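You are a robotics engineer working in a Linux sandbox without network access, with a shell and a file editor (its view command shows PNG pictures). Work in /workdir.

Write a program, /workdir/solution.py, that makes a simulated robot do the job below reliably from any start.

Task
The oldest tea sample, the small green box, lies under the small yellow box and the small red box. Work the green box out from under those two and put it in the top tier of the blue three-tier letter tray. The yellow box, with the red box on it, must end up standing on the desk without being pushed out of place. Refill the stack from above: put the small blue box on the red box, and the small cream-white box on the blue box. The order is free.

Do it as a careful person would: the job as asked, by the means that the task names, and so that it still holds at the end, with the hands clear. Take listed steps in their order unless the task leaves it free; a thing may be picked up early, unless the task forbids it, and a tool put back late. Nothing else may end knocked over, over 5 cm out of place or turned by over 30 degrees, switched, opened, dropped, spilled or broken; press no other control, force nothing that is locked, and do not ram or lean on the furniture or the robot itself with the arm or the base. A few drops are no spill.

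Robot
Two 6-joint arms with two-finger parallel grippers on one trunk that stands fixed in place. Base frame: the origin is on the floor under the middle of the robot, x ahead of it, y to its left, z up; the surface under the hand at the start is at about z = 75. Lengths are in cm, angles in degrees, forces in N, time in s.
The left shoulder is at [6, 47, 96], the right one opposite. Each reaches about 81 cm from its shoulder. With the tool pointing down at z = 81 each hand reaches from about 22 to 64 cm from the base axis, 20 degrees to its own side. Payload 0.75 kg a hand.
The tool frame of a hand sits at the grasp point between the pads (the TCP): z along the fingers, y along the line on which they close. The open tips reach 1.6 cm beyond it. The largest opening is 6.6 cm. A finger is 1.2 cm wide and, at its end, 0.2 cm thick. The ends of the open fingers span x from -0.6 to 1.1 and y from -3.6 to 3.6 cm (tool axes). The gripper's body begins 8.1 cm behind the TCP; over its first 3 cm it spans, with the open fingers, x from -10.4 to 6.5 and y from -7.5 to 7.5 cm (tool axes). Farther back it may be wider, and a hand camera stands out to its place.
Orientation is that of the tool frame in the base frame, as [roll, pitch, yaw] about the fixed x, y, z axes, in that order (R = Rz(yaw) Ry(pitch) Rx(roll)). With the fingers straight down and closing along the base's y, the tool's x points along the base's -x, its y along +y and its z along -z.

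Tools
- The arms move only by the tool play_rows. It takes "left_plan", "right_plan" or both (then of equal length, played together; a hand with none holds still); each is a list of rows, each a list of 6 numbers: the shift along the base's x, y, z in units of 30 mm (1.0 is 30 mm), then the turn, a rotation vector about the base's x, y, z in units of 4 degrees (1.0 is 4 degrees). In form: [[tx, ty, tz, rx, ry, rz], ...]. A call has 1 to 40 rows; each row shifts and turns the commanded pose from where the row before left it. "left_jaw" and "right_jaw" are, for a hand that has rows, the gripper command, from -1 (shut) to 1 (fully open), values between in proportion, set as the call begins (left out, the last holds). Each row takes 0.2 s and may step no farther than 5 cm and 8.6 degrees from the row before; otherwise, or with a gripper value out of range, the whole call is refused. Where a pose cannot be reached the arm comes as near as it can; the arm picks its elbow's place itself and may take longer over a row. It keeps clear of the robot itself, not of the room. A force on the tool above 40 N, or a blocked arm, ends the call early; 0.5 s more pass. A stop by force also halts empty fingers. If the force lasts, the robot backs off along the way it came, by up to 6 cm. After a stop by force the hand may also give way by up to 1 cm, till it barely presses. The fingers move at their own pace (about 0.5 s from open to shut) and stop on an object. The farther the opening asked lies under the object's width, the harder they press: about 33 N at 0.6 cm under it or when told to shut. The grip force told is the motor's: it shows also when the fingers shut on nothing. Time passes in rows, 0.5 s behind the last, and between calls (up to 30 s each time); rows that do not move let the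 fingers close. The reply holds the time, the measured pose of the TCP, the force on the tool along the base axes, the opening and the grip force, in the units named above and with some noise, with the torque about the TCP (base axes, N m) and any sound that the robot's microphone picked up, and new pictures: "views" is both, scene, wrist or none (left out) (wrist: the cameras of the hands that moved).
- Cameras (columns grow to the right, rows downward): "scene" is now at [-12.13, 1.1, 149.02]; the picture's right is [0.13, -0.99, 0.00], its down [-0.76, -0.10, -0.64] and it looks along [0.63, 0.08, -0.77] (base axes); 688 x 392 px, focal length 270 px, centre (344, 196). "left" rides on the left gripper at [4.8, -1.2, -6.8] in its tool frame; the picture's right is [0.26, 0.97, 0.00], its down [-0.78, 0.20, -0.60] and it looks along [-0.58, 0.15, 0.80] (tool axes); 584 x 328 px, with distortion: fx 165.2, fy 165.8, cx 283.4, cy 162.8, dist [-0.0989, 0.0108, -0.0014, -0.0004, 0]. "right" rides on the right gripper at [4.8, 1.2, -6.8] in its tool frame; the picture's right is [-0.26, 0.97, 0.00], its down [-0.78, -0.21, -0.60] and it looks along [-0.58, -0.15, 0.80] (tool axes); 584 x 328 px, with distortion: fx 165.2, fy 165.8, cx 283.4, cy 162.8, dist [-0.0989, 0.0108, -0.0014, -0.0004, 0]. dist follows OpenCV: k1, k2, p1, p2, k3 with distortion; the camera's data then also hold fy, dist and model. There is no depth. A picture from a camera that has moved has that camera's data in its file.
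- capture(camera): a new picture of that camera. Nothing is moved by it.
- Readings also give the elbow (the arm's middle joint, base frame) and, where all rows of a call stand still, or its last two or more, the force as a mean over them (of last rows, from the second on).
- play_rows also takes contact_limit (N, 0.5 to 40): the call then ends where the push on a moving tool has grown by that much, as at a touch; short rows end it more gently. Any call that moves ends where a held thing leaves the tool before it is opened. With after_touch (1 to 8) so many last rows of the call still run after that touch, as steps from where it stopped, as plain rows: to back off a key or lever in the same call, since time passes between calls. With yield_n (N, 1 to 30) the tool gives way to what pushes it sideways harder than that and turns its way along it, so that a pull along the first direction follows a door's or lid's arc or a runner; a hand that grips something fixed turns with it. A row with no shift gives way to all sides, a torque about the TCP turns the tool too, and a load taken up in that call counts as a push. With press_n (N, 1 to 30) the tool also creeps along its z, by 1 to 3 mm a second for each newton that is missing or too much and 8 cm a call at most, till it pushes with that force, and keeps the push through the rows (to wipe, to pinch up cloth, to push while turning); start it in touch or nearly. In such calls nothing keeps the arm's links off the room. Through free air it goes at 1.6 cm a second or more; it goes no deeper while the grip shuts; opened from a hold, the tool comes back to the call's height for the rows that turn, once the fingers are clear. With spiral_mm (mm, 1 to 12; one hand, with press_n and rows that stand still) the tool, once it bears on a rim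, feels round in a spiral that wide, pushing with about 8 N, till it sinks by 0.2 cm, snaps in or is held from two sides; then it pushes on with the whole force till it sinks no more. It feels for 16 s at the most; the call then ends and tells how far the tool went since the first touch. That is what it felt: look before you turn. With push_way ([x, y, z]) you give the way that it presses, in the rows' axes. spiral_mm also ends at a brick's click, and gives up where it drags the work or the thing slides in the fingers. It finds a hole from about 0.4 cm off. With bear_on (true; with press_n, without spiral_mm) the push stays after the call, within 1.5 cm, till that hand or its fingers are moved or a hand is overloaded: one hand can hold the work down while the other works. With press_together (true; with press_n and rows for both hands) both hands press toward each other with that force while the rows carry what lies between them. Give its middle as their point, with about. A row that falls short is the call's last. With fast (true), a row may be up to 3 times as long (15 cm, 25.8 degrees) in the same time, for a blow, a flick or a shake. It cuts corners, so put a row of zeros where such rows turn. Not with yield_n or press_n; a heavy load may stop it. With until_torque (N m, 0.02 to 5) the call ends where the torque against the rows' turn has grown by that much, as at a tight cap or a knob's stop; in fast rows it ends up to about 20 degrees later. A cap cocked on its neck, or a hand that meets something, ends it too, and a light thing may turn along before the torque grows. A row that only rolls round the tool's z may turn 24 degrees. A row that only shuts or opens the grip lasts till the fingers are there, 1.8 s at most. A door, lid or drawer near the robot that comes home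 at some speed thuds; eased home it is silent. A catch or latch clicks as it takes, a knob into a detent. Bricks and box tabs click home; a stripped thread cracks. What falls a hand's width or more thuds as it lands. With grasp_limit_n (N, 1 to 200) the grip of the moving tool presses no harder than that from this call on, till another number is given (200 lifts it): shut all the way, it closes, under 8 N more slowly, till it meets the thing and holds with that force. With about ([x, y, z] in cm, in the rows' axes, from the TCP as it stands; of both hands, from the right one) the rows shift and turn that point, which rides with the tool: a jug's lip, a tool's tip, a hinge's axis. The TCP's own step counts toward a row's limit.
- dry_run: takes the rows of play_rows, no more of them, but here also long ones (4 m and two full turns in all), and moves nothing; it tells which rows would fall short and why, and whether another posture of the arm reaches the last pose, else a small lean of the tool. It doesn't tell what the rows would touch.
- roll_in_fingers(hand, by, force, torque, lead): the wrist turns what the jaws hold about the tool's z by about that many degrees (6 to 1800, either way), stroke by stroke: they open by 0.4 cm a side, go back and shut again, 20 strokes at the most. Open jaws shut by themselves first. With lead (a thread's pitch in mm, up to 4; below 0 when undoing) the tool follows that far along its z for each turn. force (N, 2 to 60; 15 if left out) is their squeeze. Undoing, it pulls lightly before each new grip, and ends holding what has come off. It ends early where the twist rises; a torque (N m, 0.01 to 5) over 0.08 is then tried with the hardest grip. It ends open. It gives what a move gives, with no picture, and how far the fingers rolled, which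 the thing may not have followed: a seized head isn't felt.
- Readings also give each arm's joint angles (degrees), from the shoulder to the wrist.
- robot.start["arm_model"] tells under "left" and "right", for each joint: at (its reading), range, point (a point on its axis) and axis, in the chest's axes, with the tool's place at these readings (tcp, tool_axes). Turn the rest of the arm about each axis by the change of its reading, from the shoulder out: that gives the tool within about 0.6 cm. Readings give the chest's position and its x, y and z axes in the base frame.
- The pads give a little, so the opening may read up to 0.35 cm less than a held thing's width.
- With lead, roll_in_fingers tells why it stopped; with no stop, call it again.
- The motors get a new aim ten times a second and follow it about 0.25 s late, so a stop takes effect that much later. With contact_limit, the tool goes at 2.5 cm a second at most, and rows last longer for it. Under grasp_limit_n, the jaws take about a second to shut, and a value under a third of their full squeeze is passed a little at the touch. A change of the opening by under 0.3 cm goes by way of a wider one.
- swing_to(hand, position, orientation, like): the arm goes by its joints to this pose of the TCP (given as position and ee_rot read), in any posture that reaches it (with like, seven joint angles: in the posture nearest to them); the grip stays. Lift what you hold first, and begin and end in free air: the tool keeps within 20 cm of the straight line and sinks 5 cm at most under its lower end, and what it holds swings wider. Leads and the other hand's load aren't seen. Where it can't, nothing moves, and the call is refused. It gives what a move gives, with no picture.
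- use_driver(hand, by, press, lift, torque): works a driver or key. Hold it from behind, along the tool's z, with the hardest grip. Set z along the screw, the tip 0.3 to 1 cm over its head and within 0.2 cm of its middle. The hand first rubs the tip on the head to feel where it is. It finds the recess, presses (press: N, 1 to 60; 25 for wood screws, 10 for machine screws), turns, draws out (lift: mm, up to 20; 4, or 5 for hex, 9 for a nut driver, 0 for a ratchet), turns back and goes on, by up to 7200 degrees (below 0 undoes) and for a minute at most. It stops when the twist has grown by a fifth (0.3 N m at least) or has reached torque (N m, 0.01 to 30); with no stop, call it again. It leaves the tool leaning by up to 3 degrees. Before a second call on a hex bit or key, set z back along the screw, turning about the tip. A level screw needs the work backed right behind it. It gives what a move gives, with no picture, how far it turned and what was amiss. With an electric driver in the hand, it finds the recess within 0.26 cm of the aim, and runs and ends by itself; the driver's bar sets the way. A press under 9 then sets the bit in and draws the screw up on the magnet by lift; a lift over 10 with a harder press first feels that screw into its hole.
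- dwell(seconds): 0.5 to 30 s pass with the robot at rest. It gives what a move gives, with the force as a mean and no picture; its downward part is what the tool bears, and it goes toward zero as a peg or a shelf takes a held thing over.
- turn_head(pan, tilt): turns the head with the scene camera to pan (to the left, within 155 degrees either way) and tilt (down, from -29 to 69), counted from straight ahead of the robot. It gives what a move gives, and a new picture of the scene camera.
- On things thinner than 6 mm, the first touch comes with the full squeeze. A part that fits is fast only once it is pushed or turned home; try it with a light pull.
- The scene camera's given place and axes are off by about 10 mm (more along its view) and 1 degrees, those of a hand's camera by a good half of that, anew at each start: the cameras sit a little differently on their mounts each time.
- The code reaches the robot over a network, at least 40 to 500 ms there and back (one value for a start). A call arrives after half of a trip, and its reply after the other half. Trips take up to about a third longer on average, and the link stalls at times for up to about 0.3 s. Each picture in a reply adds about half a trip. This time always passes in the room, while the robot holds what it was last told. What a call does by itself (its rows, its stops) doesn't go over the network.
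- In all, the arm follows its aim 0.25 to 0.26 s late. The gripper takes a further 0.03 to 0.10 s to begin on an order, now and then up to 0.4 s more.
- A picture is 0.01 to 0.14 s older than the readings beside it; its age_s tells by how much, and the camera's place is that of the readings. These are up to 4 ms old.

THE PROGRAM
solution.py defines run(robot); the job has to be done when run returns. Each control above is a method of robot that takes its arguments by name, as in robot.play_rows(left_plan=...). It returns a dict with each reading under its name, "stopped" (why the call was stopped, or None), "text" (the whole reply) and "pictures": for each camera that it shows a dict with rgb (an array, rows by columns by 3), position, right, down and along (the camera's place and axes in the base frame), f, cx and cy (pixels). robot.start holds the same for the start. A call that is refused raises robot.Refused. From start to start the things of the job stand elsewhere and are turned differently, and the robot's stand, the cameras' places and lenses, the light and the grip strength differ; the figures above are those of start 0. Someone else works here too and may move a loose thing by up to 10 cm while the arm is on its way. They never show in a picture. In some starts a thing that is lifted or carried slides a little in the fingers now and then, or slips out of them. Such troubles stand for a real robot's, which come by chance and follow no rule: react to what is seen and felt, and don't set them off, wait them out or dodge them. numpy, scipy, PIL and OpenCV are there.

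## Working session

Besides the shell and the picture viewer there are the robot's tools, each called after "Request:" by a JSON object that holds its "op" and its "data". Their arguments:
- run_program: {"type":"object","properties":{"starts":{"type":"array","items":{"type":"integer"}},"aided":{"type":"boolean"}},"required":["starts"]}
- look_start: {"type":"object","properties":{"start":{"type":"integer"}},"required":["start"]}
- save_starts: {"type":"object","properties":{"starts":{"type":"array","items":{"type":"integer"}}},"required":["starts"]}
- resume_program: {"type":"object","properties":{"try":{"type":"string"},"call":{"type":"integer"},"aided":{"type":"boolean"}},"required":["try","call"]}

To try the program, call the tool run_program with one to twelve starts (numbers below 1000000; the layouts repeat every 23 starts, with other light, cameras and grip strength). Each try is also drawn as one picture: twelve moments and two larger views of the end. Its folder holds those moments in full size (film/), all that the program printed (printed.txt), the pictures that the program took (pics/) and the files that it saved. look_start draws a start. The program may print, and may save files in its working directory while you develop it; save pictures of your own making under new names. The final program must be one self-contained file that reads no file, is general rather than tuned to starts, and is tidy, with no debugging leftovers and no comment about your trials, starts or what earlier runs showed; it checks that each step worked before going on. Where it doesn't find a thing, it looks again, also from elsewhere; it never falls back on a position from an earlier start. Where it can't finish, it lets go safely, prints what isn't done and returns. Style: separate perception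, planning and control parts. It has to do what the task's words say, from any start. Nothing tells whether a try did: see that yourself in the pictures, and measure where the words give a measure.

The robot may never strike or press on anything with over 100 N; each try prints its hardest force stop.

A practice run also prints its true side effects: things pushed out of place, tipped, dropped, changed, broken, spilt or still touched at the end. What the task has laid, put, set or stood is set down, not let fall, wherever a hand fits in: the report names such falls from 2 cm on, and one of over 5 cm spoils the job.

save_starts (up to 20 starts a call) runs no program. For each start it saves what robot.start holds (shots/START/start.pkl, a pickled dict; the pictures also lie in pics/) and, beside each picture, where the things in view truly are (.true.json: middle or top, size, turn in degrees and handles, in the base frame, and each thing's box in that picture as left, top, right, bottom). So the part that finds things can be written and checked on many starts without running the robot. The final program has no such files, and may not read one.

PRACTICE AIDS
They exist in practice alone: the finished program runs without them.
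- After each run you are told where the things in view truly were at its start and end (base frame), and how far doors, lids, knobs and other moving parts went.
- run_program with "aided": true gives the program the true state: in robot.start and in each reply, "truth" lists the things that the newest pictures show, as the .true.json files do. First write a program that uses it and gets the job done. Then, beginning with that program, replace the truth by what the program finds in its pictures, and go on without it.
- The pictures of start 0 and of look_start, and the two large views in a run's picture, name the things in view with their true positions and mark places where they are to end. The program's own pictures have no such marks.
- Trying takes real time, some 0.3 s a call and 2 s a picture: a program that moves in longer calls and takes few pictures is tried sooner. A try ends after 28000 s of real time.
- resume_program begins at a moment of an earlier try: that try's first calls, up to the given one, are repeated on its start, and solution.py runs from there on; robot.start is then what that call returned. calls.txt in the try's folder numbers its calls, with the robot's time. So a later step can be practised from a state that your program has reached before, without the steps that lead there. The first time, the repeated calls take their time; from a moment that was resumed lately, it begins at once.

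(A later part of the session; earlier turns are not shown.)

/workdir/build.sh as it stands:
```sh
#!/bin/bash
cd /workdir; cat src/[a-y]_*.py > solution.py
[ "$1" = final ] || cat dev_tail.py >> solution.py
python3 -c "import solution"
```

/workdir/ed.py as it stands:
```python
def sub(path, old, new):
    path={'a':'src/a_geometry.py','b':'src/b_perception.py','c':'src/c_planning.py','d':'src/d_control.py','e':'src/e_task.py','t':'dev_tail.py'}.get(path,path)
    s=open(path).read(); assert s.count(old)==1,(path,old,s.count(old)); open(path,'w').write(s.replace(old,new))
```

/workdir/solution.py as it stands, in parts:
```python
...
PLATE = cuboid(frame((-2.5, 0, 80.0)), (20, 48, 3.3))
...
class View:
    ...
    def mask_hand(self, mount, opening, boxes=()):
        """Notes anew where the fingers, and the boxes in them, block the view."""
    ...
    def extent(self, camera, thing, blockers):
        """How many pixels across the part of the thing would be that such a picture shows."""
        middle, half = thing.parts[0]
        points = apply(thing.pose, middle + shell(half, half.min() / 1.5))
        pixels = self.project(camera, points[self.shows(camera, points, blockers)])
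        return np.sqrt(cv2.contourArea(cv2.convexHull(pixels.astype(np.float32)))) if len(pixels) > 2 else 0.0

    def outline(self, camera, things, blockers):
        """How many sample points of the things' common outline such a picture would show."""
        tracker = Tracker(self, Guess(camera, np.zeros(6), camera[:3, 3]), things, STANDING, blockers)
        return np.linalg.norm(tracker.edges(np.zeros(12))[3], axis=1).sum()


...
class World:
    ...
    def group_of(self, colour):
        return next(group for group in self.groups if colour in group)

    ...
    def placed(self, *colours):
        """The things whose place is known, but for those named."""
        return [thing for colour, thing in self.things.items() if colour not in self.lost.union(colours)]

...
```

```bash
cd /workdir && cat > e1.py <<'EOF'
from ed import sub
sub('e','''        """Looks at these things of one group from one vantage about the pose after another.

        Yields what is seen from each."""
        world, view = self.world, arm.view
        group, blockers = [world[colour] for colour in world.group_of(min(colours))], [PLATE] + world.placed()

        def merit(hand):
            extents = [view.extent(hand @ arm.mount, world[colour], blockers) for colour in colours]
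            return min(50, *extents, 2 * view.outline(hand @ arm.mount, group, blockers)) ** 0.5

        view.mask_hand(arm.mount, arm.opening, arm.load)
''','''        """Looks at these things from one vantage about the pose after another, yielding what is seen."""
        def merit(hand):
            return min(self.world.visibility(arm.view, hand @ arm.mount, colour) for colour in colours)

        arm.view.mask_hand(arm.mount, arm.opening, arm.load)
''')
sub('b','''    def tracks(self, view''','''    def visibility(self, view, camera, colour):
        """How well a thing could be made out from there, up to about 7: by its face and its group's outline."""
        blockers, group = [PLATE] + self.placed(), [self[member] for member in self.group_of(colour)]
        return min(50, view.extent(camera, self[colour], blockers), 2 * view.outline(camera, group, blockers)) ** 0.5

    def tracks(self, view''')
EOF
python3 e1.py; rm e1.py; ./build.sh; awk 'length>120{print FILENAME": "FNR": "length}' src/*.py; python3 -m pyflakes solution.py 2>&1 | head
```

```text
python3.13: No module named pyflakes
```

Request:
{"op": "run_program", "data": {"starts": [106,111,112,113,114,115,116,117,118,119,120,121]}}

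```text
start 106: the program ran to its end; ended at 271 s after 111 calls; force stops 0; side effects: sample a2 tipped; sample a2 was pushed out of place; picture: runs/026_start106/film.png
truly, at the start (base frame, cm): tea sample box middle [32.0, 5.8, 77.2], turned -90.0 degrees; out-tray stack upper tier top [65.0, 2.5, 97.0], turned -90.0 degrees; tea sample box middle [41.2, -13.4, 77.2], turned -99.0 degrees; tea sample box middle [32.0, 5.8, 86.2], turned -90.0 degrees; tea sample box middle [23.2, -13.4, 77.2], turned 121.0 degrees; tea sample box middle [32.0, 5.8, 81.7], turned -90.0 degrees; tied bundle of flat boxes middle [42.5, 36.0, 82.5], turned -86.0 degrees; red ledger middle [65.0, 3.0, 87.4], turned -90.0 degrees; out-tray stack middle [65.0, 2.5, 88.3], turned -90.0 degrees; flat gift box middle [43.4, 34.6, 77.8], turned -94.0 degrees
truly, at the end (base frame, cm): tea sample box middle [32.0, 5.8, 77.2], turned -90.0 degrees; out-tray stack upper tier top [65.0, 2.5, 97.0], turned -90.0 degrees; tea sample box middle [41.2, -13.4, 77.2], turned -99.0 degrees; tea sample box middle [31.8, 6.0, 81.7], turned -91.0 degrees; tea sample box middle [23.2, -13.4, 77.2], turned 121.0 degrees; tied bundle of flat boxes middle [42.5, 36.0, 82.5], turned -86.0 degrees; flat gift box middle [43.4, 34.6, 77.8], turned -94.0 degrees; flat gift box middle [43.4, 36.1, 77.0], turned -87.0 degrees; flat gift box middle [42.4, 35.3, 76.2], turned -90.0 degrees; flat gift box middle [42.5, 35.6, 75.4], turned -90.0 degrees; tea sample box middle [40.9, 6.9, 78.7], turned -79.0 degrees
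the yellow box slid in the fingers
the red box is not seen where it was
not found: green, yellow
the left arm did not get through
the left arm did not get through
the left arm did not get through
the left arm did not get through
the left arm did not get through
the left arm did not get through
the left arm did not get through
the left arm did not get through
the left arm did not get through
the left arm did not get through
the left arm did not get through
the left arm did not get through
the left arm did not get through
the left arm did not get through
the left arm did not get through
the left arm did not get through
the left arm did not get through
Not done: the green box does not stand on the tray.
Not done: the yellow box does not stand on the desk.
Not done: the red box does not stand on the yellow.
Not done: the blue box does not stand on the red.
Not done: the white box does not stand on the blue.

start 111: the program ran to its end; ended at 305 s after 143 calls; force stops 0; side effects: none; picture: runs/026_start111/film.png
truly, at the start (base frame, cm): tea sample box middle [32.0, 5.8, 77.2], turned -90.0 degrees; out-tray stack upper tier top [65.0, 2.5, 97.0], turned -90.0 degrees; tea sample box middle [43.4, -4.1, 77.2], turned 35.0 degrees; tea sample box middle [32.0, 5.8, 86.2], turned -90.0 degrees; tea sample box middle [22.0, -18.4, 77.3], turned -77.0 degrees; tea sample box middle [32.0, 5.8, 81.7], turned -90.0 degrees; tied bundle of flat boxes middle [42.5, 36.0, 82.5], turned -86.0 degrees; flat gift box middle [43.4, 34.6, 77.8], turned -94.0 degrees; flat gift box middle [42.4, 35.3, 76.2], turned -90.0 degrees; flat gift box middle [43.4, 36.1, 77.0], turned -87.0 degrees; red ledger middle [65.0, 3.0, 87.4], turned -90.0 degrees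; flat gift box middle [42.5, 35.6, 75.4], turned -90.0 degrees; out-tray stack middle [65.0, 2.5, 88.3], turned -90.0 degrees
truly, at the end (base frame, cm): tea sample box middle [61.8, -5.3, 99.2], turned -80.0 degrees; out-tray stack upper tier top [65.0, 2.5, 97.0], turned -90.0 degrees; tea sample box middle [32.0, 5.5, 86.2], turned 89.0 degrees; tea sample box middle [31.9, 5.6, 81.7], turned -91.0 degrees; tea sample box middle [32.1, 5.7, 90.7], turned 88.0 degrees; tied bundle of flat boxes middle [42.5, 36.0, 82.5], turned -86.0 degrees; flat gift box middle [43.4, 34.6, 77.8], turned -94.0 degrees; flat gift box middle [43.4, 36.1, 77.0], turned -87.0 degrees; flat gift box middle [42.4, 35.3, 76.2], turned -90.0 degrees; flat gift box middle [42.5, 35.6, 75.4], turned -90.0 degrees; tea sample box middle [31.9, 5.6, 77.2], turned -91.0 degrees
pair [-0.41 -0.14] [-0.35 -0.07]

start 112: the program ran to its end; ended at 490 s after 204 calls; force stops 0; side effects: none; picture: runs/026_start112/film.png
truly, at the start (base frame, cm): tea sample box middle [32.0, 5.8, 77.2], turned -90.0 degrees; out-tray stack upper tier top [65.0, 2.5, 97.0], turned -90.0 degrees; tea sample box middle [46.8, 3.0, 77.2], turned 124.0 degrees; tea sample box middle [32.0, 5.8, 86.2], turned -90.0 degrees; tea sample box middle [22.4, -3.1, 77.2], turned 7.0 degrees; tea sample box middle [32.0, 5.8, 81.7], turned -90.0 degrees; tied bundle of flat boxes middle [42.5, 36.0, 82.5], turned -86.0 degrees; flat gift box middle [43.4, 34.6, 77.8], turned -94.0 degrees; flat gift box middle [42.4, 35.3, 76.2], turned -90.0 degrees; flat gift box middle [43.4, 36.1, 77.0], turned -87.0 degrees; flat gift box middle [42.5, 35.6, 75.4], turned -90.0 degrees; red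 ledger middle [65.0, 3.0, 87.4], turned -90.0 degrees; out-tray stack middle [65.0, 2.5, 88.3], turned -90.0 degrees
truly, at the end (base frame, cm): tea sample box middle [65.0, 0.5, 99.2], turned -41.0 degrees; out-tray stack upper tier top [65.0, 2.5, 97.0], turned -90.0 degrees; tea sample box middle [32.0, 5.6, 86.2], turned -91.0 degrees; tea sample box middle [32.1, 5.5, 81.7], turned -90.0 degrees; tea sample box middle [31.6, 5.6, 90.7], turned -92.0 degrees; tied bundle of flat boxes middle [42.5, 36.0, 82.5], turned -86.0 degrees; flat gift box middle [43.4, 34.6, 77.8], turned -94.0 degrees; flat gift box middle [43.4, 36.1, 77.0], turned -87.0 degrees; flat gift box middle [42.4, 35.3, 76.2], turned -90.0 degrees; flat gift box middle [42.5, 35.6, 75.4], turned -90.0 degrees; tea sample box middle [32.0, 5.6, 77.2], turned -90.0 degrees
pair [-0.07 -0.05] [-0.03 -0.03]
the blue box is not seen where it was
the white box is not seen where it was set down

start 113: the program ran to its end; ended at 401 s after 184 calls; force stops 0; side effects: none; picture: runs/026_start113/film.png
truly, at the start (base frame, cm): tea sample box middle [32.0, 0.8, 77.2], turned -90.0 degrees; out-tray stack upper tier top [65.0, -2.5, 97.0], turned -90.0 degrees; tea sample box middle [38.6, -18.5, 77.2], turned 29.0 degrees; tea sample box middle [32.0, 0.8, 86.2], turned -90.0 degrees; tea sample box middle [28.6, -10.5, 77.2], turned -85.0 degrees; tea sample box middle [32.0, 0.8, 81.7], turned -90.0 degrees; tied bundle of flat boxes middle [42.5, 31.0, 82.5], turned -86.0 degrees; flat gift box middle [43.4, 29.5, 77.8], turned -94.0 degrees; flat gift box middle [42.4, 30.3, 76.2], turned -90.0 degrees; flat gift box middle [43.4, 31.1, 77.0], turned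 -87.0 degrees; flat gift box middle [42.5, 30.6, 75.4], turned -90.0 degrees; red ledger middle [65.0, -2.0, 87.4], turned -90.0 degrees
truly, at the end (base frame, cm): tea sample box middle [59.5, -9.9, 99.2], turned -91.0 degrees; out-tray stack upper tier top [65.0, -2.5, 97.0], turned -90.0 degrees; tea sample box middle [32.0, 0.8, 86.2], turned -91.0 degrees; tea sample box middle [32.0, 0.8, 81.7], turned -90.0 degrees; tea sample box middle [32.1, 0.9, 90.7], turned -91.0 degrees; tied bundle of flat boxes middle [42.5, 31.0, 82.5], turned -86.0 degrees; flat gift box middle [43.4, 29.5, 77.8], turned -94.0 degrees; flat gift box middle [43.4, 31.1, 77.0], turned -87.0 degrees; flat gift box middle [42.4, 30.3, 76.2], turned -90.0 degrees; flat gift box middle [42.5, 30.6, 75.4], turned -90.0 degrees; tea sample box middle [32.0, 0.7, 77.2], turned -90.0 degrees
pair [ 0.03 -0.18] [ 0.07 -0.27]
the right hand can't set the green box down there
the right hand can't set the green box down there

start 114: the program ran to its end; ended at 317 s after 148 calls; force stops 0; side effects: none; picture: runs/026_start114/film.png
truly, at the start (base frame, cm): tea sample box middle [32.0, 5.8, 77.2], turned -90.0 degrees; out-tray stack upper tier top [65.0, 2.5, 97.0], turned -90.0 degrees; tea sample box middle [40.2, -15.7, 77.2], turned -152.0 degrees; tea sample box middle [32.0, 5.8, 86.2], turned -90.0 degrees; tea sample box middle [28.6, -11.1, 77.2], turned -51.0 degrees; tea sample box middle [32.0, 5.8, 81.7], turned -90.0 degrees; tied bundle of flat boxes middle [42.5, 36.0, 82.5], turned -86.0 degrees; red ledger middle [65.0, 3.0, 87.4], turned -90.0 degrees; out-tray stack middle [65.0, 2.5, 88.3], turned -90.0 degrees; flat gift box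 middle [43.4, 34.5, 77.8], turned -94.0 degrees
truly, at the end (base frame, cm): tea sample box middle [61.0, -4.5, 99.2], turned -61.0 degrees; out-tray stack upper tier top [65.0, 2.5, 97.0], turned -90.0 degrees; tea sample box middle [32.3, 6.0, 86.2], turned 90.0 degrees; tea sample box middle [32.2, 5.9, 81.7], turned -90.0 degrees; tea sample box middle [32.3, 5.9, 90.7], turned -90.0 degrees; tied bundle of flat boxes middle [42.5, 36.0, 82.5], turned -86.0 degrees; flat gift box middle [43.4, 34.5, 77.8], turned -94.0 degrees; flat gift box middle [43.4, 36.1, 77.0], turned -87.0 degrees; flat gift box middle [42.4, 35.3, 76.2], turned -90.0 degrees; flat gift box middle [42.5, 35.6, 75.4], turned -90.0 degrees; tea sample box middle [32.1, 5.8, 77.2], turned -90.0 degrees
pair [ 0.04 -0.01] [0.01 0.  ]

start 115: the program ran to its end; ended at 322 s after 142 calls; force stops 0; side effects: none; picture: runs/026_start115/film.png
truly, at the start (base frame, cm): tea sample box middle [32.0, 5.8, 77.2], turned -90.0 degrees; out-tray stack upper tier top [65.0, 2.5, 97.0], turned -90.0 degrees; tea sample box middle [37.3, -4.8, 77.2], turned 126.0 degrees; tea sample box middle [32.0, 5.8, 86.2], turned -90.0 degrees; tea sample box middle [38.6, -14.8, 77.2], turned 103.0 degrees; tea sample box middle [32.0, 5.8, 81.7], turned -90.0 degrees; tied bundle of flat boxes middle [42.5, 36.0, 82.5], turned -86.0 degrees; flat gift box middle [43.4, 34.5, 77.8], turned -94.0 degrees; flat gift box middle [42.4, 35.3, 76.2], turned -90.0 degrees; flat gift box middle [43.4, 36.1, 77.0], turned -87.0 degrees; out-tray stack middle [65.0, 2.5, 88.3], turned -90.0 degrees
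truly, at the end (base frame, cm): tea sample box middle [62.0, -3.7, 99.2], turned -52.0 degrees; out-tray stack upper tier top [65.0, 2.5, 97.0], turned -90.0 degrees; tea sample box middle [31.9, 5.8, 86.2], turned 89.0 degrees; tea sample box middle [32.0, 5.8, 81.7], turned -90.0 degrees; tea sample box middle [31.8, 6.0, 90.7], turned 89.0 degrees; tied bundle of flat boxes middle [42.5, 36.0, 82.5], turned -86.0 degrees; flat gift box middle [43.4, 34.5, 77.8], turned -94.0 degrees; flat gift box middle [43.4, 36.1, 77.0], turned -87.0 degrees; flat gift box middle [42.4, 35.3, 76.2], turned -90.0 degrees; flat gift box middle [42.5, 35.6, 75.4], turned -90.0 degrees; tea sample box middle [32.0, 5.7, 77.2], turned -90.0 degrees
pair [ 0.02 -0.12] [ 0.06 -0.08]

start 116: the program ran to its end; ended at 340 s after 159 calls; force stops 0; side effects: none; picture: runs/026_start116/film.png
truly, at the start (base frame, cm): tea sample box middle [32.0, 5.8, 77.2], turned -90.0 degrees; out-tray stack upper tier top [65.0, 2.5, 97.0], turned -90.0 degrees; tea sample box middle [40.9, -6.6, 77.2], turned 52.0 degrees; tea sample box middle [32.0, 5.8, 86.2], turned -90.0 degrees; tea sample box middle [24.1, -8.7, 77.2], turned -69.0 degrees; tea sample box middle [32.0, 5.8, 81.7], turned -90.0 degrees; tied bundle of flat boxes middle [42.5, 36.0, 82.5], turned -86.0 degrees; flat gift box middle [43.4, 34.6, 77.8], turned -94.0 degrees; flat gift box middle [42.4, 35.3, 76.2], turned -90.0 degrees; flat gift box middle [43.4, 36.1, 77.0], turned -87.0 degrees
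truly, at the end (base frame, cm): tea sample box middle [61.1, -4.5, 99.2], turned -70.0 degrees; out-tray stack upper tier top [65.0, 2.5, 97.0], turned -90.0 degrees; tea sample box middle [32.2, 5.7, 86.2], turned 92.0 degrees; tea sample box middle [32.1, 5.7, 81.7], turned -88.0 degrees; tea sample box middle [32.5, 5.7, 90.7], turned 92.0 degrees; tied bundle of flat boxes middle [42.5, 36.0, 82.5], turned -86.0 degrees; flat gift box middle [43.4, 34.6, 77.8], turned -94.0 degrees; flat gift box middle [43.4, 36.1, 77.0], turned -87.0 degrees; flat gift box middle [42.4, 35.3, 76.2], turned -90.0 degrees; flat gift box middle [42.5, 35.6, 75.4], turned -90.0 degrees; tea sample box middle [32.1, 5.7, 77.2], turned -88.0 degrees
the left camera does not show its fingertips clearly
the left camera does not show its fingertips clearly
the left camera does not show its fingertips clearly
the left camera does not show its fingertips clearly
pair [-0.39 -0.22] [-0.36 -0.21]

start 117: the program ran to its end; ended at 367 s after 170 calls; force stops 0; side effects: none; picture: runs/026_start117/film.png
truly, at the start (base frame, cm): tea sample box middle [32.0, 0.8, 77.2], turned -90.0 degrees; out-tray stack upper tier top [65.0, -2.5, 97.0], turned -90.0 degrees; tea sample box middle [29.0, -11.6, 77.2], turned 169.0 degrees; tea sample box middle [32.0, 0.8, 86.2], turned -90.0 degrees; tea sample box middle [31.7, -22.3, 77.3], turned -159.0 degrees; tea sample box middle [32.0, 0.8, 81.7], turned -90.0 degrees; tied bundle of flat boxes middle [42.5, 31.0, 82.5], turned -86.0 degrees; flat gift box middle [43.4, 29.6, 77.8], turned -94.0 degrees; flat gift box middle [42.4, 30.3, 76.2], turned -90.0 degrees; flat gift box middle [43.4, 31.1, 77.0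], turned -87.0 degrees; flat gift box middle [42.5, 30.6, 75.4], turned -90.0 degrees; red ledger middle [65.0, -2.0, 87.4], turned -90.0 degrees; out-tray stack middle [65.0, -2.5, 88.3], turned -90.0 degrees
truly, at the end (base frame, cm): tea sample box middle [62.3, -9.3, 99.2], turned -81.0 degrees; out-tray stack upper tier top [65.0, -2.5, 97.0], turned -90.0 degrees; tea sample box middle [32.0, 0.8, 86.2], turned -91.0 degrees; tea sample box middle [31.9, 0.8, 81.7], turned -91.0 degrees; tea sample box middle [32.1, 0.8, 90.7], turned 89.0 degrees; tied bundle of flat boxes middle [42.5, 31.0, 82.5], turned -86.0 degrees; flat gift box middle [43.4, 29.6, 77.8], turned -94.0 degrees; flat gift box middle [43.4, 31.1, 77.0], turned -87.0 degrees; flat gift box middle [42.4, 30.3, 76.2], turned -90.0 degrees; flat gift box middle [42.5, 30.6, 75.4], turned -90.0 degrees; tea sample box middle [31.9, 0.8, 77.2], turned -91.0 degrees
the right camera does not show its fingertips clearly
the right camera does not show its fingertips clearly
the right camera does not show its fingertips clearly
the right camera does not show its fingertips clearly
the right camera does not show its fingertips clearly
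pair [-0.08 -0.36] [-0.08 -0.42]
the blue box is not seen where it was

start 118: the program ran to its end; ended at 343 s after 151 calls; force stops 0; side effects: none; picture: runs/026_start118/film.png
truly, at the start (base frame, cm): tea sample box middle [32.0, 5.8, 77.2], turned -90.0 degrees; out-tray stack upper tier top [65.0, 2.5, 97.0], turned -90.0 degrees; tea sample box middle [44.5, -4.5, 77.2], turned 69.0 degrees; tea sample box middle [32.0, 5.8, 86.2], turned -90.0 degrees; tea sample box middle [26.2, -18.3, 77.3], turned -75.0 degrees; tea sample box middle [32.0, 5.8, 81.7], turned -90.0 degrees; tied bundle of flat boxes middle [42.5, 36.0, 82.5], turned -86.0 degrees; red ledger middle [65.0, 3.0, 87.4], turned -90.0 degrees; flat gift box middle [43.4, 34.5, 77.8], turned -94.0 degrees; out-tray stack middle [65.0, 2.5, 88.3], turned -90.0 degrees
truly, at the end (base frame, cm): tea sample box middle [62.3, -3.4, 99.2], turned -49.0 degrees; out-tray stack upper tier top [65.0, 2.5, 97.0], turned -90.0 degrees; tea sample box middle [32.0, 5.7, 86.2], turned -90.0 degrees; tea sample box middle [32.0, 5.6, 81.7], turned -90.0 degrees; tea sample box middle [31.9, 5.5, 90.7], turned 88.0 degrees; tied bundle of flat boxes middle [42.5, 36.0, 82.5], turned -86.0 degrees; flat gift box middle [43.4, 34.5, 77.8], turned -94.0 degrees; flat gift box middle [43.4, 36.1, 77.0], turned -87.0 degrees; flat gift box middle [42.4, 35.3, 76.2], turned -90.0 degrees; flat gift box middle [42.5, 35.6, 75.4], turned -90.0 degrees; tea sample box middle [32.0, 5.7, 77.2], turned -90.0 degrees
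pair [-0.05 -0.03] [-0.02  0.01]
the blue box is not seen where it was

start 119: the program ran to its end; ended at 326 s after 148 calls; force stops 0; side effects: none; picture: runs/026_start119/film.png
truly, at the start (base frame, cm): tea sample box middle [32.0, 5.8, 77.2], turned -90.0 degrees; out-tray stack upper tier top [65.0, 2.5, 97.0], turned -90.0 degrees; tea sample box middle [46.4, -11.2, 77.2], turned 45.0 degrees; tea sample box middle [32.0, 5.8, 86.2], turned -90.0 degrees; tea sample box middle [31.6, -10.1, 77.2], turned -176.0 degrees; tea sample box middle [32.0, 5.8, 81.7], turned -90.0 degrees; tied bundle of flat boxes middle [42.5, 36.0, 82.5], turned -86.0 degrees; flat gift box middle [43.4, 34.6, 77.8], turned -94.0 degrees; red ledger middle [65.0, 3.0, 87.4], turned -90.0 degrees; flat gift box middle [42.4, 35.3, 76.2], turned -90.0 degrees; flat gift box middle [43.4, 36.1, 77.0], turned -87.0 degrees
truly, at the end (base frame, cm): tea sample box middle [59.5, -3.5, 99.2], turned -60.0 degrees; out-tray stack upper tier top [65.0, 2.5, 97.0], turned -90.0 degrees; tea sample box middle [32.1, 5.6, 86.2], turned 91.0 degrees; tea sample box middle [32.1, 5.7, 81.7], turned -88.0 degrees; tea sample box middle [31.8, 5.6, 90.7], turned 91.0 degrees; tied bundle of flat boxes middle [42.5, 36.0, 82.5], turned -86.0 degrees; flat gift box middle [43.4, 34.6, 77.8], turned -94.0 degrees; flat gift box middle [43.4, 36.1, 77.0], turned -87.0 degrees; flat gift box middle [42.4, 35.3, 76.2], turned -90.0 degrees; flat gift box middle [42.5, 35.6, 75.4], turned -90.0 degrees; tea sample box middle [32.1, 5.6, 77.2], turned -88.0 degrees
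pair [ 0.12 -0.14] [ 0.04 -0.2 ]

start 120: the program ran to its end; ended at 404 s after 154 calls; force stops 0; side effects: none; picture: runs/026_start120/film.png
truly, at the start (base frame, cm): tea sample box middle [32.0, 0.8, 77.2], turned -90.0 degrees; out-tray stack upper tier top [65.0, -2.5, 97.0], turned -90.0 degrees; tea sample box middle [47.5, -4.5, 77.2], turned 8.0 degrees; tea sample box middle [32.0, 0.8, 86.2], turned -90.0 degrees; tea sample box middle [22.6, -16.2, 77.2], turned 72.0 degrees; tea sample box middle [32.0, 0.8, 81.7], turned -90.0 degrees; tied bundle of flat boxes middle [42.5, 31.0, 82.5], turned -86.0 degrees; flat gift box middle [43.4, 29.6, 77.8], turned -94.0 degrees; flat gift box middle [42.4, 30.3, 76.2], turned -90.0 degrees; flat gift box middle [43.4, 31.1, 77.0], turned -87.0 degrees; flat gift box middle [42.5, 30.6, 75.4], turned -90.0 degrees
truly, at the end (base frame, cm): tea sample box middle [63.4, -7.7, 99.2], turned -60.0 degrees; out-tray stack upper tier top [65.0, -2.5, 97.0], turned -90.0 degrees; tea sample box middle [31.9, 0.8, 86.2], turned 90.0 degrees; tea sample box middle [31.9, 0.9, 81.7], turned -90.0 degrees; tea sample box middle [31.9, 0.9, 90.7], turned 91.0 degrees; tied bundle of flat boxes middle [42.5, 31.0, 82.5], turned -86.0 degrees; flat gift box middle [43.4, 29.6, 77.8], turned -94.0 degrees; flat gift box middle [43.4, 31.1, 77.0], turned -87.0 degrees; flat gift box middle [42.4, 30.3, 76.2], turned -90.0 degrees; flat gift box middle [42.5, 30.6, 75.4], turned -90.0 degrees; tea sample box middle [31.9, 0.9, 77.2], turned -90.0 degrees
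pair [-0.04  0.04] [-0.05  0.  ]
the white box is not seen where it was

start 121: the program ran to its end; ended at 297 s after 138 calls; force stops 0; side effects: none; picture: runs/026_start121/film.png
truly, at the start (base frame, cm): tea sample box middle [32.0, 5.8, 77.2], turned -90.0 degrees; out-tray stack upper tier top [65.0, 2.5, 97.0], turned -90.0 degrees; tea sample box middle [36.7, -9.2, 77.2], turned -76.0 degrees; tea sample box middle [32.0, 5.8, 86.2], turned -90.0 degrees; tea sample box middle [25.9, -14.0, 77.2], turned 126.0 degrees; tea sample box middle [32.0, 5.8, 81.7], turned -90.0 degrees; tied bundle of flat boxes middle [42.5, 36.0, 82.5], turned -86.0 degrees; red ledger middle [65.0, 3.0, 87.4], turned -90.0 degrees; flat gift box middle [43.4, 34.5, 77.8], turned -94.0 degrees; out-tray stack middle [65.0, 2.5, 88.3], turned -90.0 degrees
truly, at the end (base frame, cm): tea sample box middle [61.3, -3.3, 99.2], turned -51.0 degrees; out-tray stack upper tier top [65.0, 2.5, 97.0], turned -90.0 degrees; tea sample box middle [32.2, 6.3, 86.2], turned -91.0 degrees; tea sample box middle [32.0, 6.1, 81.7], turned -90.0 degrees; tea sample box middle [32.7, 6.4, 90.7], turned -89.0 degrees; tied bundle of flat boxes middle [42.5, 36.0, 82.5], turned -86.0 degrees; flat gift box middle [43.4, 34.5, 77.8], turned -94.0 degrees; flat gift box middle [43.4, 36.1, 77.0], turned -87.0 degrees; flat gift box middle [42.4, 35.3, 76.2], turned -90.0 degrees; flat gift box middle [42.5, 35.6, 75.4], turned -90.0 degrees; tea sample box middle [32.0, 5.9, 77.2], turned -90.0 degrees
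pair [-0.04  0.15] [-0.01  0.17]
```

```bash
cd /workdir && cut -c1-200 runs/026_start106/trace.txt | sed -n '20,110p'
```

```text
  #13 t38 l n2 to (32.61 6.04 90.95 az0.2 t-10.0) miss [-0.01 -0.17  0.13] [-0.2 -0.1  0.3] F[ 4. -5.  6.] w6.60  
  #14 t40 l n1 to (32.61 6.04 90.95 az0.2 t-10.0) miss [-0.05 -0.05 -0.09] [-0.  -0.  -0.2] F[ 6. -7.  6.] w6.60  
LOOK 5 #15 [-0.02 -0.   -0.03 -0.14  0.01 -0.05] tray[s0.95 n53 65.1 2.7 0] green[s1.00 n36 32.1 6.1 0] white[s0.90 n18 23.2 -13.4 30] cpu 0.7
  #16 t43 l n4 to (32.55 6.01 88.96 az0.1 t-10.0) miss [ 0.01 -0.07  0.31] [-0.3 -0.3 -0.1] F[ 4. -5.  6.] w6.60  
  #17 t45 l n4 to (32.58 6.03 87.12 az0.1 t-10.0) miss [0.02 0.02 0.17] [ 0.1 -0.1 -0.1] F[ 4. -5.  6.] w6.60  
  #18 t47 l n4 to (32.61 6.04 85.29 az0.1 t-10.0) miss [ 0.04 -0.1   0.22] [-0.5 -0.3  0. ] F[ 3. -5.  6.] w6.60  
  #19 t48 l n4 to (32.63 6.06 83.45 az0.0 t-10.0) miss [ 0.06 -0.08  0.17] [-0.  -0.1  0.1] F[ 3. -5.  5.] w6.60  
  #20 jaw l 0.0 -> w5.81 moved [ 0.    0.02 -0.04 -0.11  0.19 -0.18] F[-3.  3.  4.] 14.8
  #21 t53 l n4 to (32.70 6.00 85.58 az-0.1 t-10.1) miss [ 0.04 -0.04 -0.11] [-0.3 -0.1 -0.1] F[ -3.   3. -10.] w5.81  
> pull
   held yellow [-0.05 -0.   -0.07  0.07  0.53 -0.42]
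LOOK 6 #22 [0. 0. 0. 0. 0. 0.]  cpu 0.3
  #23 t56 l n6 to (36.42 6.06 85.53 az-0.4 t-9.5) miss [-0.26  0.24 -0.43] [0.1 0.5 0.3] F[-15.  18.  -1.] w5.81  
  #24 t58 l n1 to (36.42 6.06 85.53 az-0.4 t-9.5) miss [-0.06  0.21 -0.34] [0.5 0.3 0.1] F[-16.  19.  -1.] w5.81  
  #25 t59 l n1 to (36.42 6.06 85.53 az-0.4 t-9.5) miss [ 0.28 -0.12  0.24] [-0.  -0.3 -0.2] F[ 3. -3. -4.] w5.81  
   held yellow [-0.26  0.05  1.25 -0.83 -1.06 -0.41]
LOOK 7 #26 [-0.09  0.12 -0.04 -0.17 -0.18 -0.46] tray[s0.88 n15 65.4 2.7 1] green[s0.91 n9 32.1 6.1 -1] blue[s1.00 n20 41.2 -13.3 -9] cpu 0.5
  #27 t63 l n2 to (36.60 6.04 86.80 az-1.1 t-9.1) miss [ 0.24 -0.35  0.48] [-0.8 -0.6  0. ] F[  9. -10.  -5.] w5.81  
  #28 t65 l n7 to (32.55 6.11 86.80 az-1.8 t-10.6) miss [0.06 0.24 0.02] [0.3 0.1 0.3] F[ 15. -19.  -2.] w5.81  
> lower left 
  #29 t67 l n2 to (32.55 6.11 85.80 az-1.8 t-10.6) miss [ 0.11 -0.05  0.07] [-0.2 -0.2 -0. ] F[ 4. -4.  6.] w5.81  
  #30 t68 l n4 to (32.55 6.11 84.40 az-1.8 t-10.6) miss [ 0.03 -0.14  0.35] [-0.2 -0.2 -0. ] F[ 4. -5.  5.] w5.81  
  #32 jaw l 6.6 -> w6.60 moved [-0.12  0.11  0.    0.28  0.41 -0.06] F[-2.  3.  1.] 0.0
> withdraw left
  #33 t74 l n4 to (32.07 6.20 88.10 az-1.9 t-10.9) miss [ 0.03 -0.01 -0.29] [0.1 0.3 0.1] F[-2.  4. -9.] w6.60  
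  #34 t76 l n4 to (31.80 6.20 91.31 az-1.8 t-11.2) miss [-0.16 -0.06 -0.09] [-0.2 -0.   0. ] F[-2.  4. -9.] w6.60  
  #35 t77 l n4 to (31.34 6.15 94.72 az-1.8 t-11.2) miss [ 0.06  0.08 -0.15] [0. 0. 0.] F[-2.  4. -9.] w6.60  
> TROUBLE pull the yellow box slid in the fingers
the yellow box slid in the fingers
> ease
> stand_by
  #36 t79 l n3 to (32.56 6.11 96.45 az-1.1 t-10.0) miss [-0.22 -0.22 -0.19] [ 0.6  0.3 -0.4] F[-14.  19.  -6.] w6.60  
> take left yellow Grasp(flip=0, tilt=-10, back=-0.5, up=1.7, lean=0)
  #37 t80 l n1 to (32.56 6.11 96.45 az-1.1 t-10.0) miss [ 0.05 -0.07  0.03] [0.4 0.2 0. ] F[ 15. -22.   4.] w6.60  
LOOK 8 #38 [ 0.08 -0.3  -0.03  0.54 -0.16  0.53] tray[s0.91 n63 65.1 2.4 0] blue[s1.00 n18 41.1 -13.2 -8] white[s1.00 n26 23.1 -13.3 30] cpu 0.9
  #39 t84 l n2 to (32.56 6.11 93.25 az-1.1 t-10.0) miss [-0.06  0.02  0.41] [-0.3 -0.4  0.4] F[ 14. -21.   2.] w6.60  
LOOK 9 #40 [-0.01  0.08 -0.03 -0.44  0.14 -0.06] tray[s0.95 n59 65.1 2.5 0] blue[s1.00 n15 41.2 -13.3 -8] white[s0.96 n23 23.1 -13.4 30] cpu 0.9
> TROUBLE take the red box is not seen where it was
the red box is not seen where it was
> search 
  #41 t89 l n12 to (32.00 31.00 107.00 az-0.0 t0.0) miss [ 0.34 -0.21  0.72] [-1.3 -0.6 -0.3] F[11. -8.  6.] w6.60  
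  #42 t94 r n17 to (30.00 -33.00 107.00 az-0.0 t0.0) miss [0.27 0.33 0.89] [ 0.4  0.2 -1. ] F[ 1.  2. -8.] w6.60  
LOOK 10 #43 [ 0.59 -0.24 -0.18 -0.18 -0.47  0.55] tray[s0.92 n155 65.3 2.7 0] blue[s1.00 n27 41.2 -13.4 -8] white[s0.95 n28 23.1 -13.4 31] cpu 0.9
  #44 t100 r n11 to (34.00 -9.00 101.00 az-0.0 t-5.0) miss [ 0.07 -0.29 -0.84] [-0.5  0.5 -0.3] F[-12. -16.  -7.] w6.60  
LOOK 11 #45 [ 0.08 -0.09  0.73  2.21 -1.72 -0.02] tray[s0.91 n72 65.2 2.4 0] blue[s1.00 n27 41.2 -13.7 -9] white[s1.00 n21 23.2 -13.6 31] cpu 1.4
  #46 t106 r n13 to (36.00 -16.00 99.00 az50.0 t15.0) miss [-0.24  0.14  0.25] [-0.1  1.2  0.3] F[11. 14.  3.] w6.60  
LOOK 12 #47 [-0.03 -0.02 -0.01  1.39 -2.1  -1.23] tray[s0.90 n144 65.2 2.4 1] blue[s1.00 n30 41.3 -13.7 -9] cpu 0.8
  #48 t112 r n14 to (25.00 3.00 99.00 az-0.0 t45.0) miss [ 0.04  0.02 -0.51] [-1.5 -1.2  0. ] F[ -1. -19.  -3.] w6.60  
LOOK 13 #49 [-0.1  -0.11 -0.63 -1.23  3.84 -0.02] tray[s1.00 n121 65.2 2.4 1] blue[s1.00 n49 41.3 -13.6 -9] cpu 1.0
  #50 t118 r n12 to (50.00 -7.00 108.00 az25.0 t45.0) miss [-0.01  0.16 -0.2 ] [ 0.   1.5 -0.2] F[-13. -14.  -6.] w6.60  
LOOK 14 #51 [ 0.07 -0.05  0.87  2.23 -1.71 -0.06] tray[s1.00 n103 65.2 2.5 1] cpu 0.2
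  #52 t123 r n15 to (30.00 -33.00 107.00 az-0.0 t0.0) miss [ 0.19 -0.21  1.42] [ 0.4 -1.8 -0.1] F[11.  8.  5.] w6.60  
  #53 t127 l n11 to (34.00 8.00 103.00 az-40.0 t15.0) miss [ 0.09  0.24 -0.6 ] [0.7 1.  0. ] F[-10.  14.  -6.] w6.60  
LOOK 15 #54 [-0.25 -0.12  0.   -0.01 -0.1   0.36] tray[s0.97 n139 65.0 2.6 1] blue[s1.00 n37 41.1 -13.6 -8] white[s1.00 n50 23.2 -13.7 31] cpu 1.0
> TROUBLE search not found: green, yellow
not found: green, yellow
> search 
  #55 t132 l n11 to (32.00 31.00 107.00 az-0.0 t0.0) miss [-0.08 -0.23  0.89] [-0.4 -1.5 -0.3] F[11. -8.  5.] w6.60  
LOOK 16 #56 [ 0.62 -0.24 -0.1  -0.26 -0.39  0.52] tray[s0.92 n154 65.3 2.6 0] blue[s1.00 n27 41.2 -13.5 -9] white[s0.95 n28 23.0 -13.5 31] green[s0.74 n12 31.6 5.5 -2] cpu 2.9
  #57 t140 r n11 to (34.00 -9.00 101.00 az-0.0 t-5.0) miss [ 0.19  0.09 -0.77] [-0.9  0.  -0.3] F[-13. -18.  -7.] w6.60  
LOOK 17 #58 [ 0.1   0.21 -0.28  1.23  1.42  1.08] tray[s0.90 n60 65.1 2.4 -0] red[s0.78 n33 31.6 4.7 88] blue[s1.00 n28 41.1 -13.5 -9] white[s1.00 n24 23.2 -13.6 31] green[s0.92 n21 32.0 5.7 0] yellow
> ease
  #59 t147 r n11 to (30.00 -33.00 107.00 az-0.0 t0.0) miss [-0.17  0.19  0.33] [0.8 0.3 0.1] F[11.  8.  4.] w6.60  
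  #60 t153 l n20 to (22.40 -19.01 91.95 az87.6 t-10.0) miss [-1.78  6.53 -3.05] [ 2.4  0.3 -0.1] F[-5. 22. -1.] w6.60  
  #61 t155 l n5 to (22.40 -19.01 91.95 az87.6 t-10.0) miss [-1.55  5.59 -0.47] [-1.4 -0.5 -0.1] F[  4. -20.  -1.] w6.60  
  #62 t157 l n4 to (22.40 -19.01 91.95 az87.6 t-10.0) miss [-1.5   5.9  -1.59] [0.1 0.1 0. ] F[-5. 16. -1.] w6.60  
> TROUBLE ease the left arm did not get through
the left arm did not get through
> ease
  #63 t160 l n5 to (22.40 -19.01 91.95 az87.6 t-10.0) miss [-1.48  6.01 -3.44] [1.4 0.4 0.1] F[  7. -26.   2.] w6.60  
  #64 t162 l n5 to (22.40 -19.01 91.95 az87.6 t-10.0) miss [-1.5   5.77 -0.76] [-0.7 -0.1 -0. ] F[ 1. -5. -5.] w6.60  
  #65 t164 l n5 to (22.40 -19.01 91.95 az87.6 t-10.0) miss [-1.48  5.85 -1.46] [-0.3  0.1  0. ] F[  3. -11.   6.] w6.60  
> TROUBLE ease the left arm did not get through
the left arm did not get through
> ease
  #66 t167 l n5 to (22.40 -19.01 91.95 az87.6 t-10.0) miss [-1.43  5.85 -1.76] [ 0.  -0.   0.1] F[  4. -14.   5.] w6.60  
  #67 t169 l n5 to (22.40 -19.01 91.95 az87.6 t-10.0) miss [-1.42  5.65  0.16] [-1.3 -0.4  0. ] F[ 2. -7. -0.] w6.60  
  #68 t171 l n4 to (22.40 -19.01 91.95 az87.6 t-10.0) miss [-1.5   5.79 -2.01] [ 0.  -0.   0.1] F[  5. -17.   4.] w6.60  
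> TROUBLE ease the left arm did not get through
the left arm did not get through
> ease
  #69 t174 l n5 to (22.40 -19.01 91.95 az87.6 t-10.0) miss [-1.65  5.73 -0.78] [-0.5 -0.1 -0. ] F[ 0.  1. -6.] w6.60  
  #70 t176 l n5 to (22.40 -19.01 91.95 az87.6 t-10.0) miss [-1.71  5.98 -2.51] [0.9 0.3 0.1] F[-1.  4. -2.] w6.60  
  #71 t178 l n5 to (22.40 -19.01 91.95 az87.6 t-10.0) miss [-1.65  5.69 -0.92] [-0.8 -0.1 -0.3] F[  3. -12.  -3.] w6.60  
> TROUBLE ease the left arm did not get through
the left arm did not get through
> ease
  #72 t180 l n4 to (22.40 -19.01 91.95 az87.6 t-10.0) miss [-1.43  5.94 -1.8 ] [ 0.5  0.3 -0.1] F[-7. 25. -3.] w6.60  
  #73 t183 l n5 to (22.40 -19.01 91.95 az87.6 t-10.0) miss [-1.24  5.55  0.2 ] [-1.6 -0.5  0.1] F[-2.  7. -5.] w6.60  
  #74 t185 l n4 to (22.40 -19.01 91.95 az87.6 t-10.0) miss [-1.39  5.88 -2.68] [0.7 0.3 0.1] F[  5. -19.   3.] w6.60  
> TROUBLE ease the left arm did not get through
```

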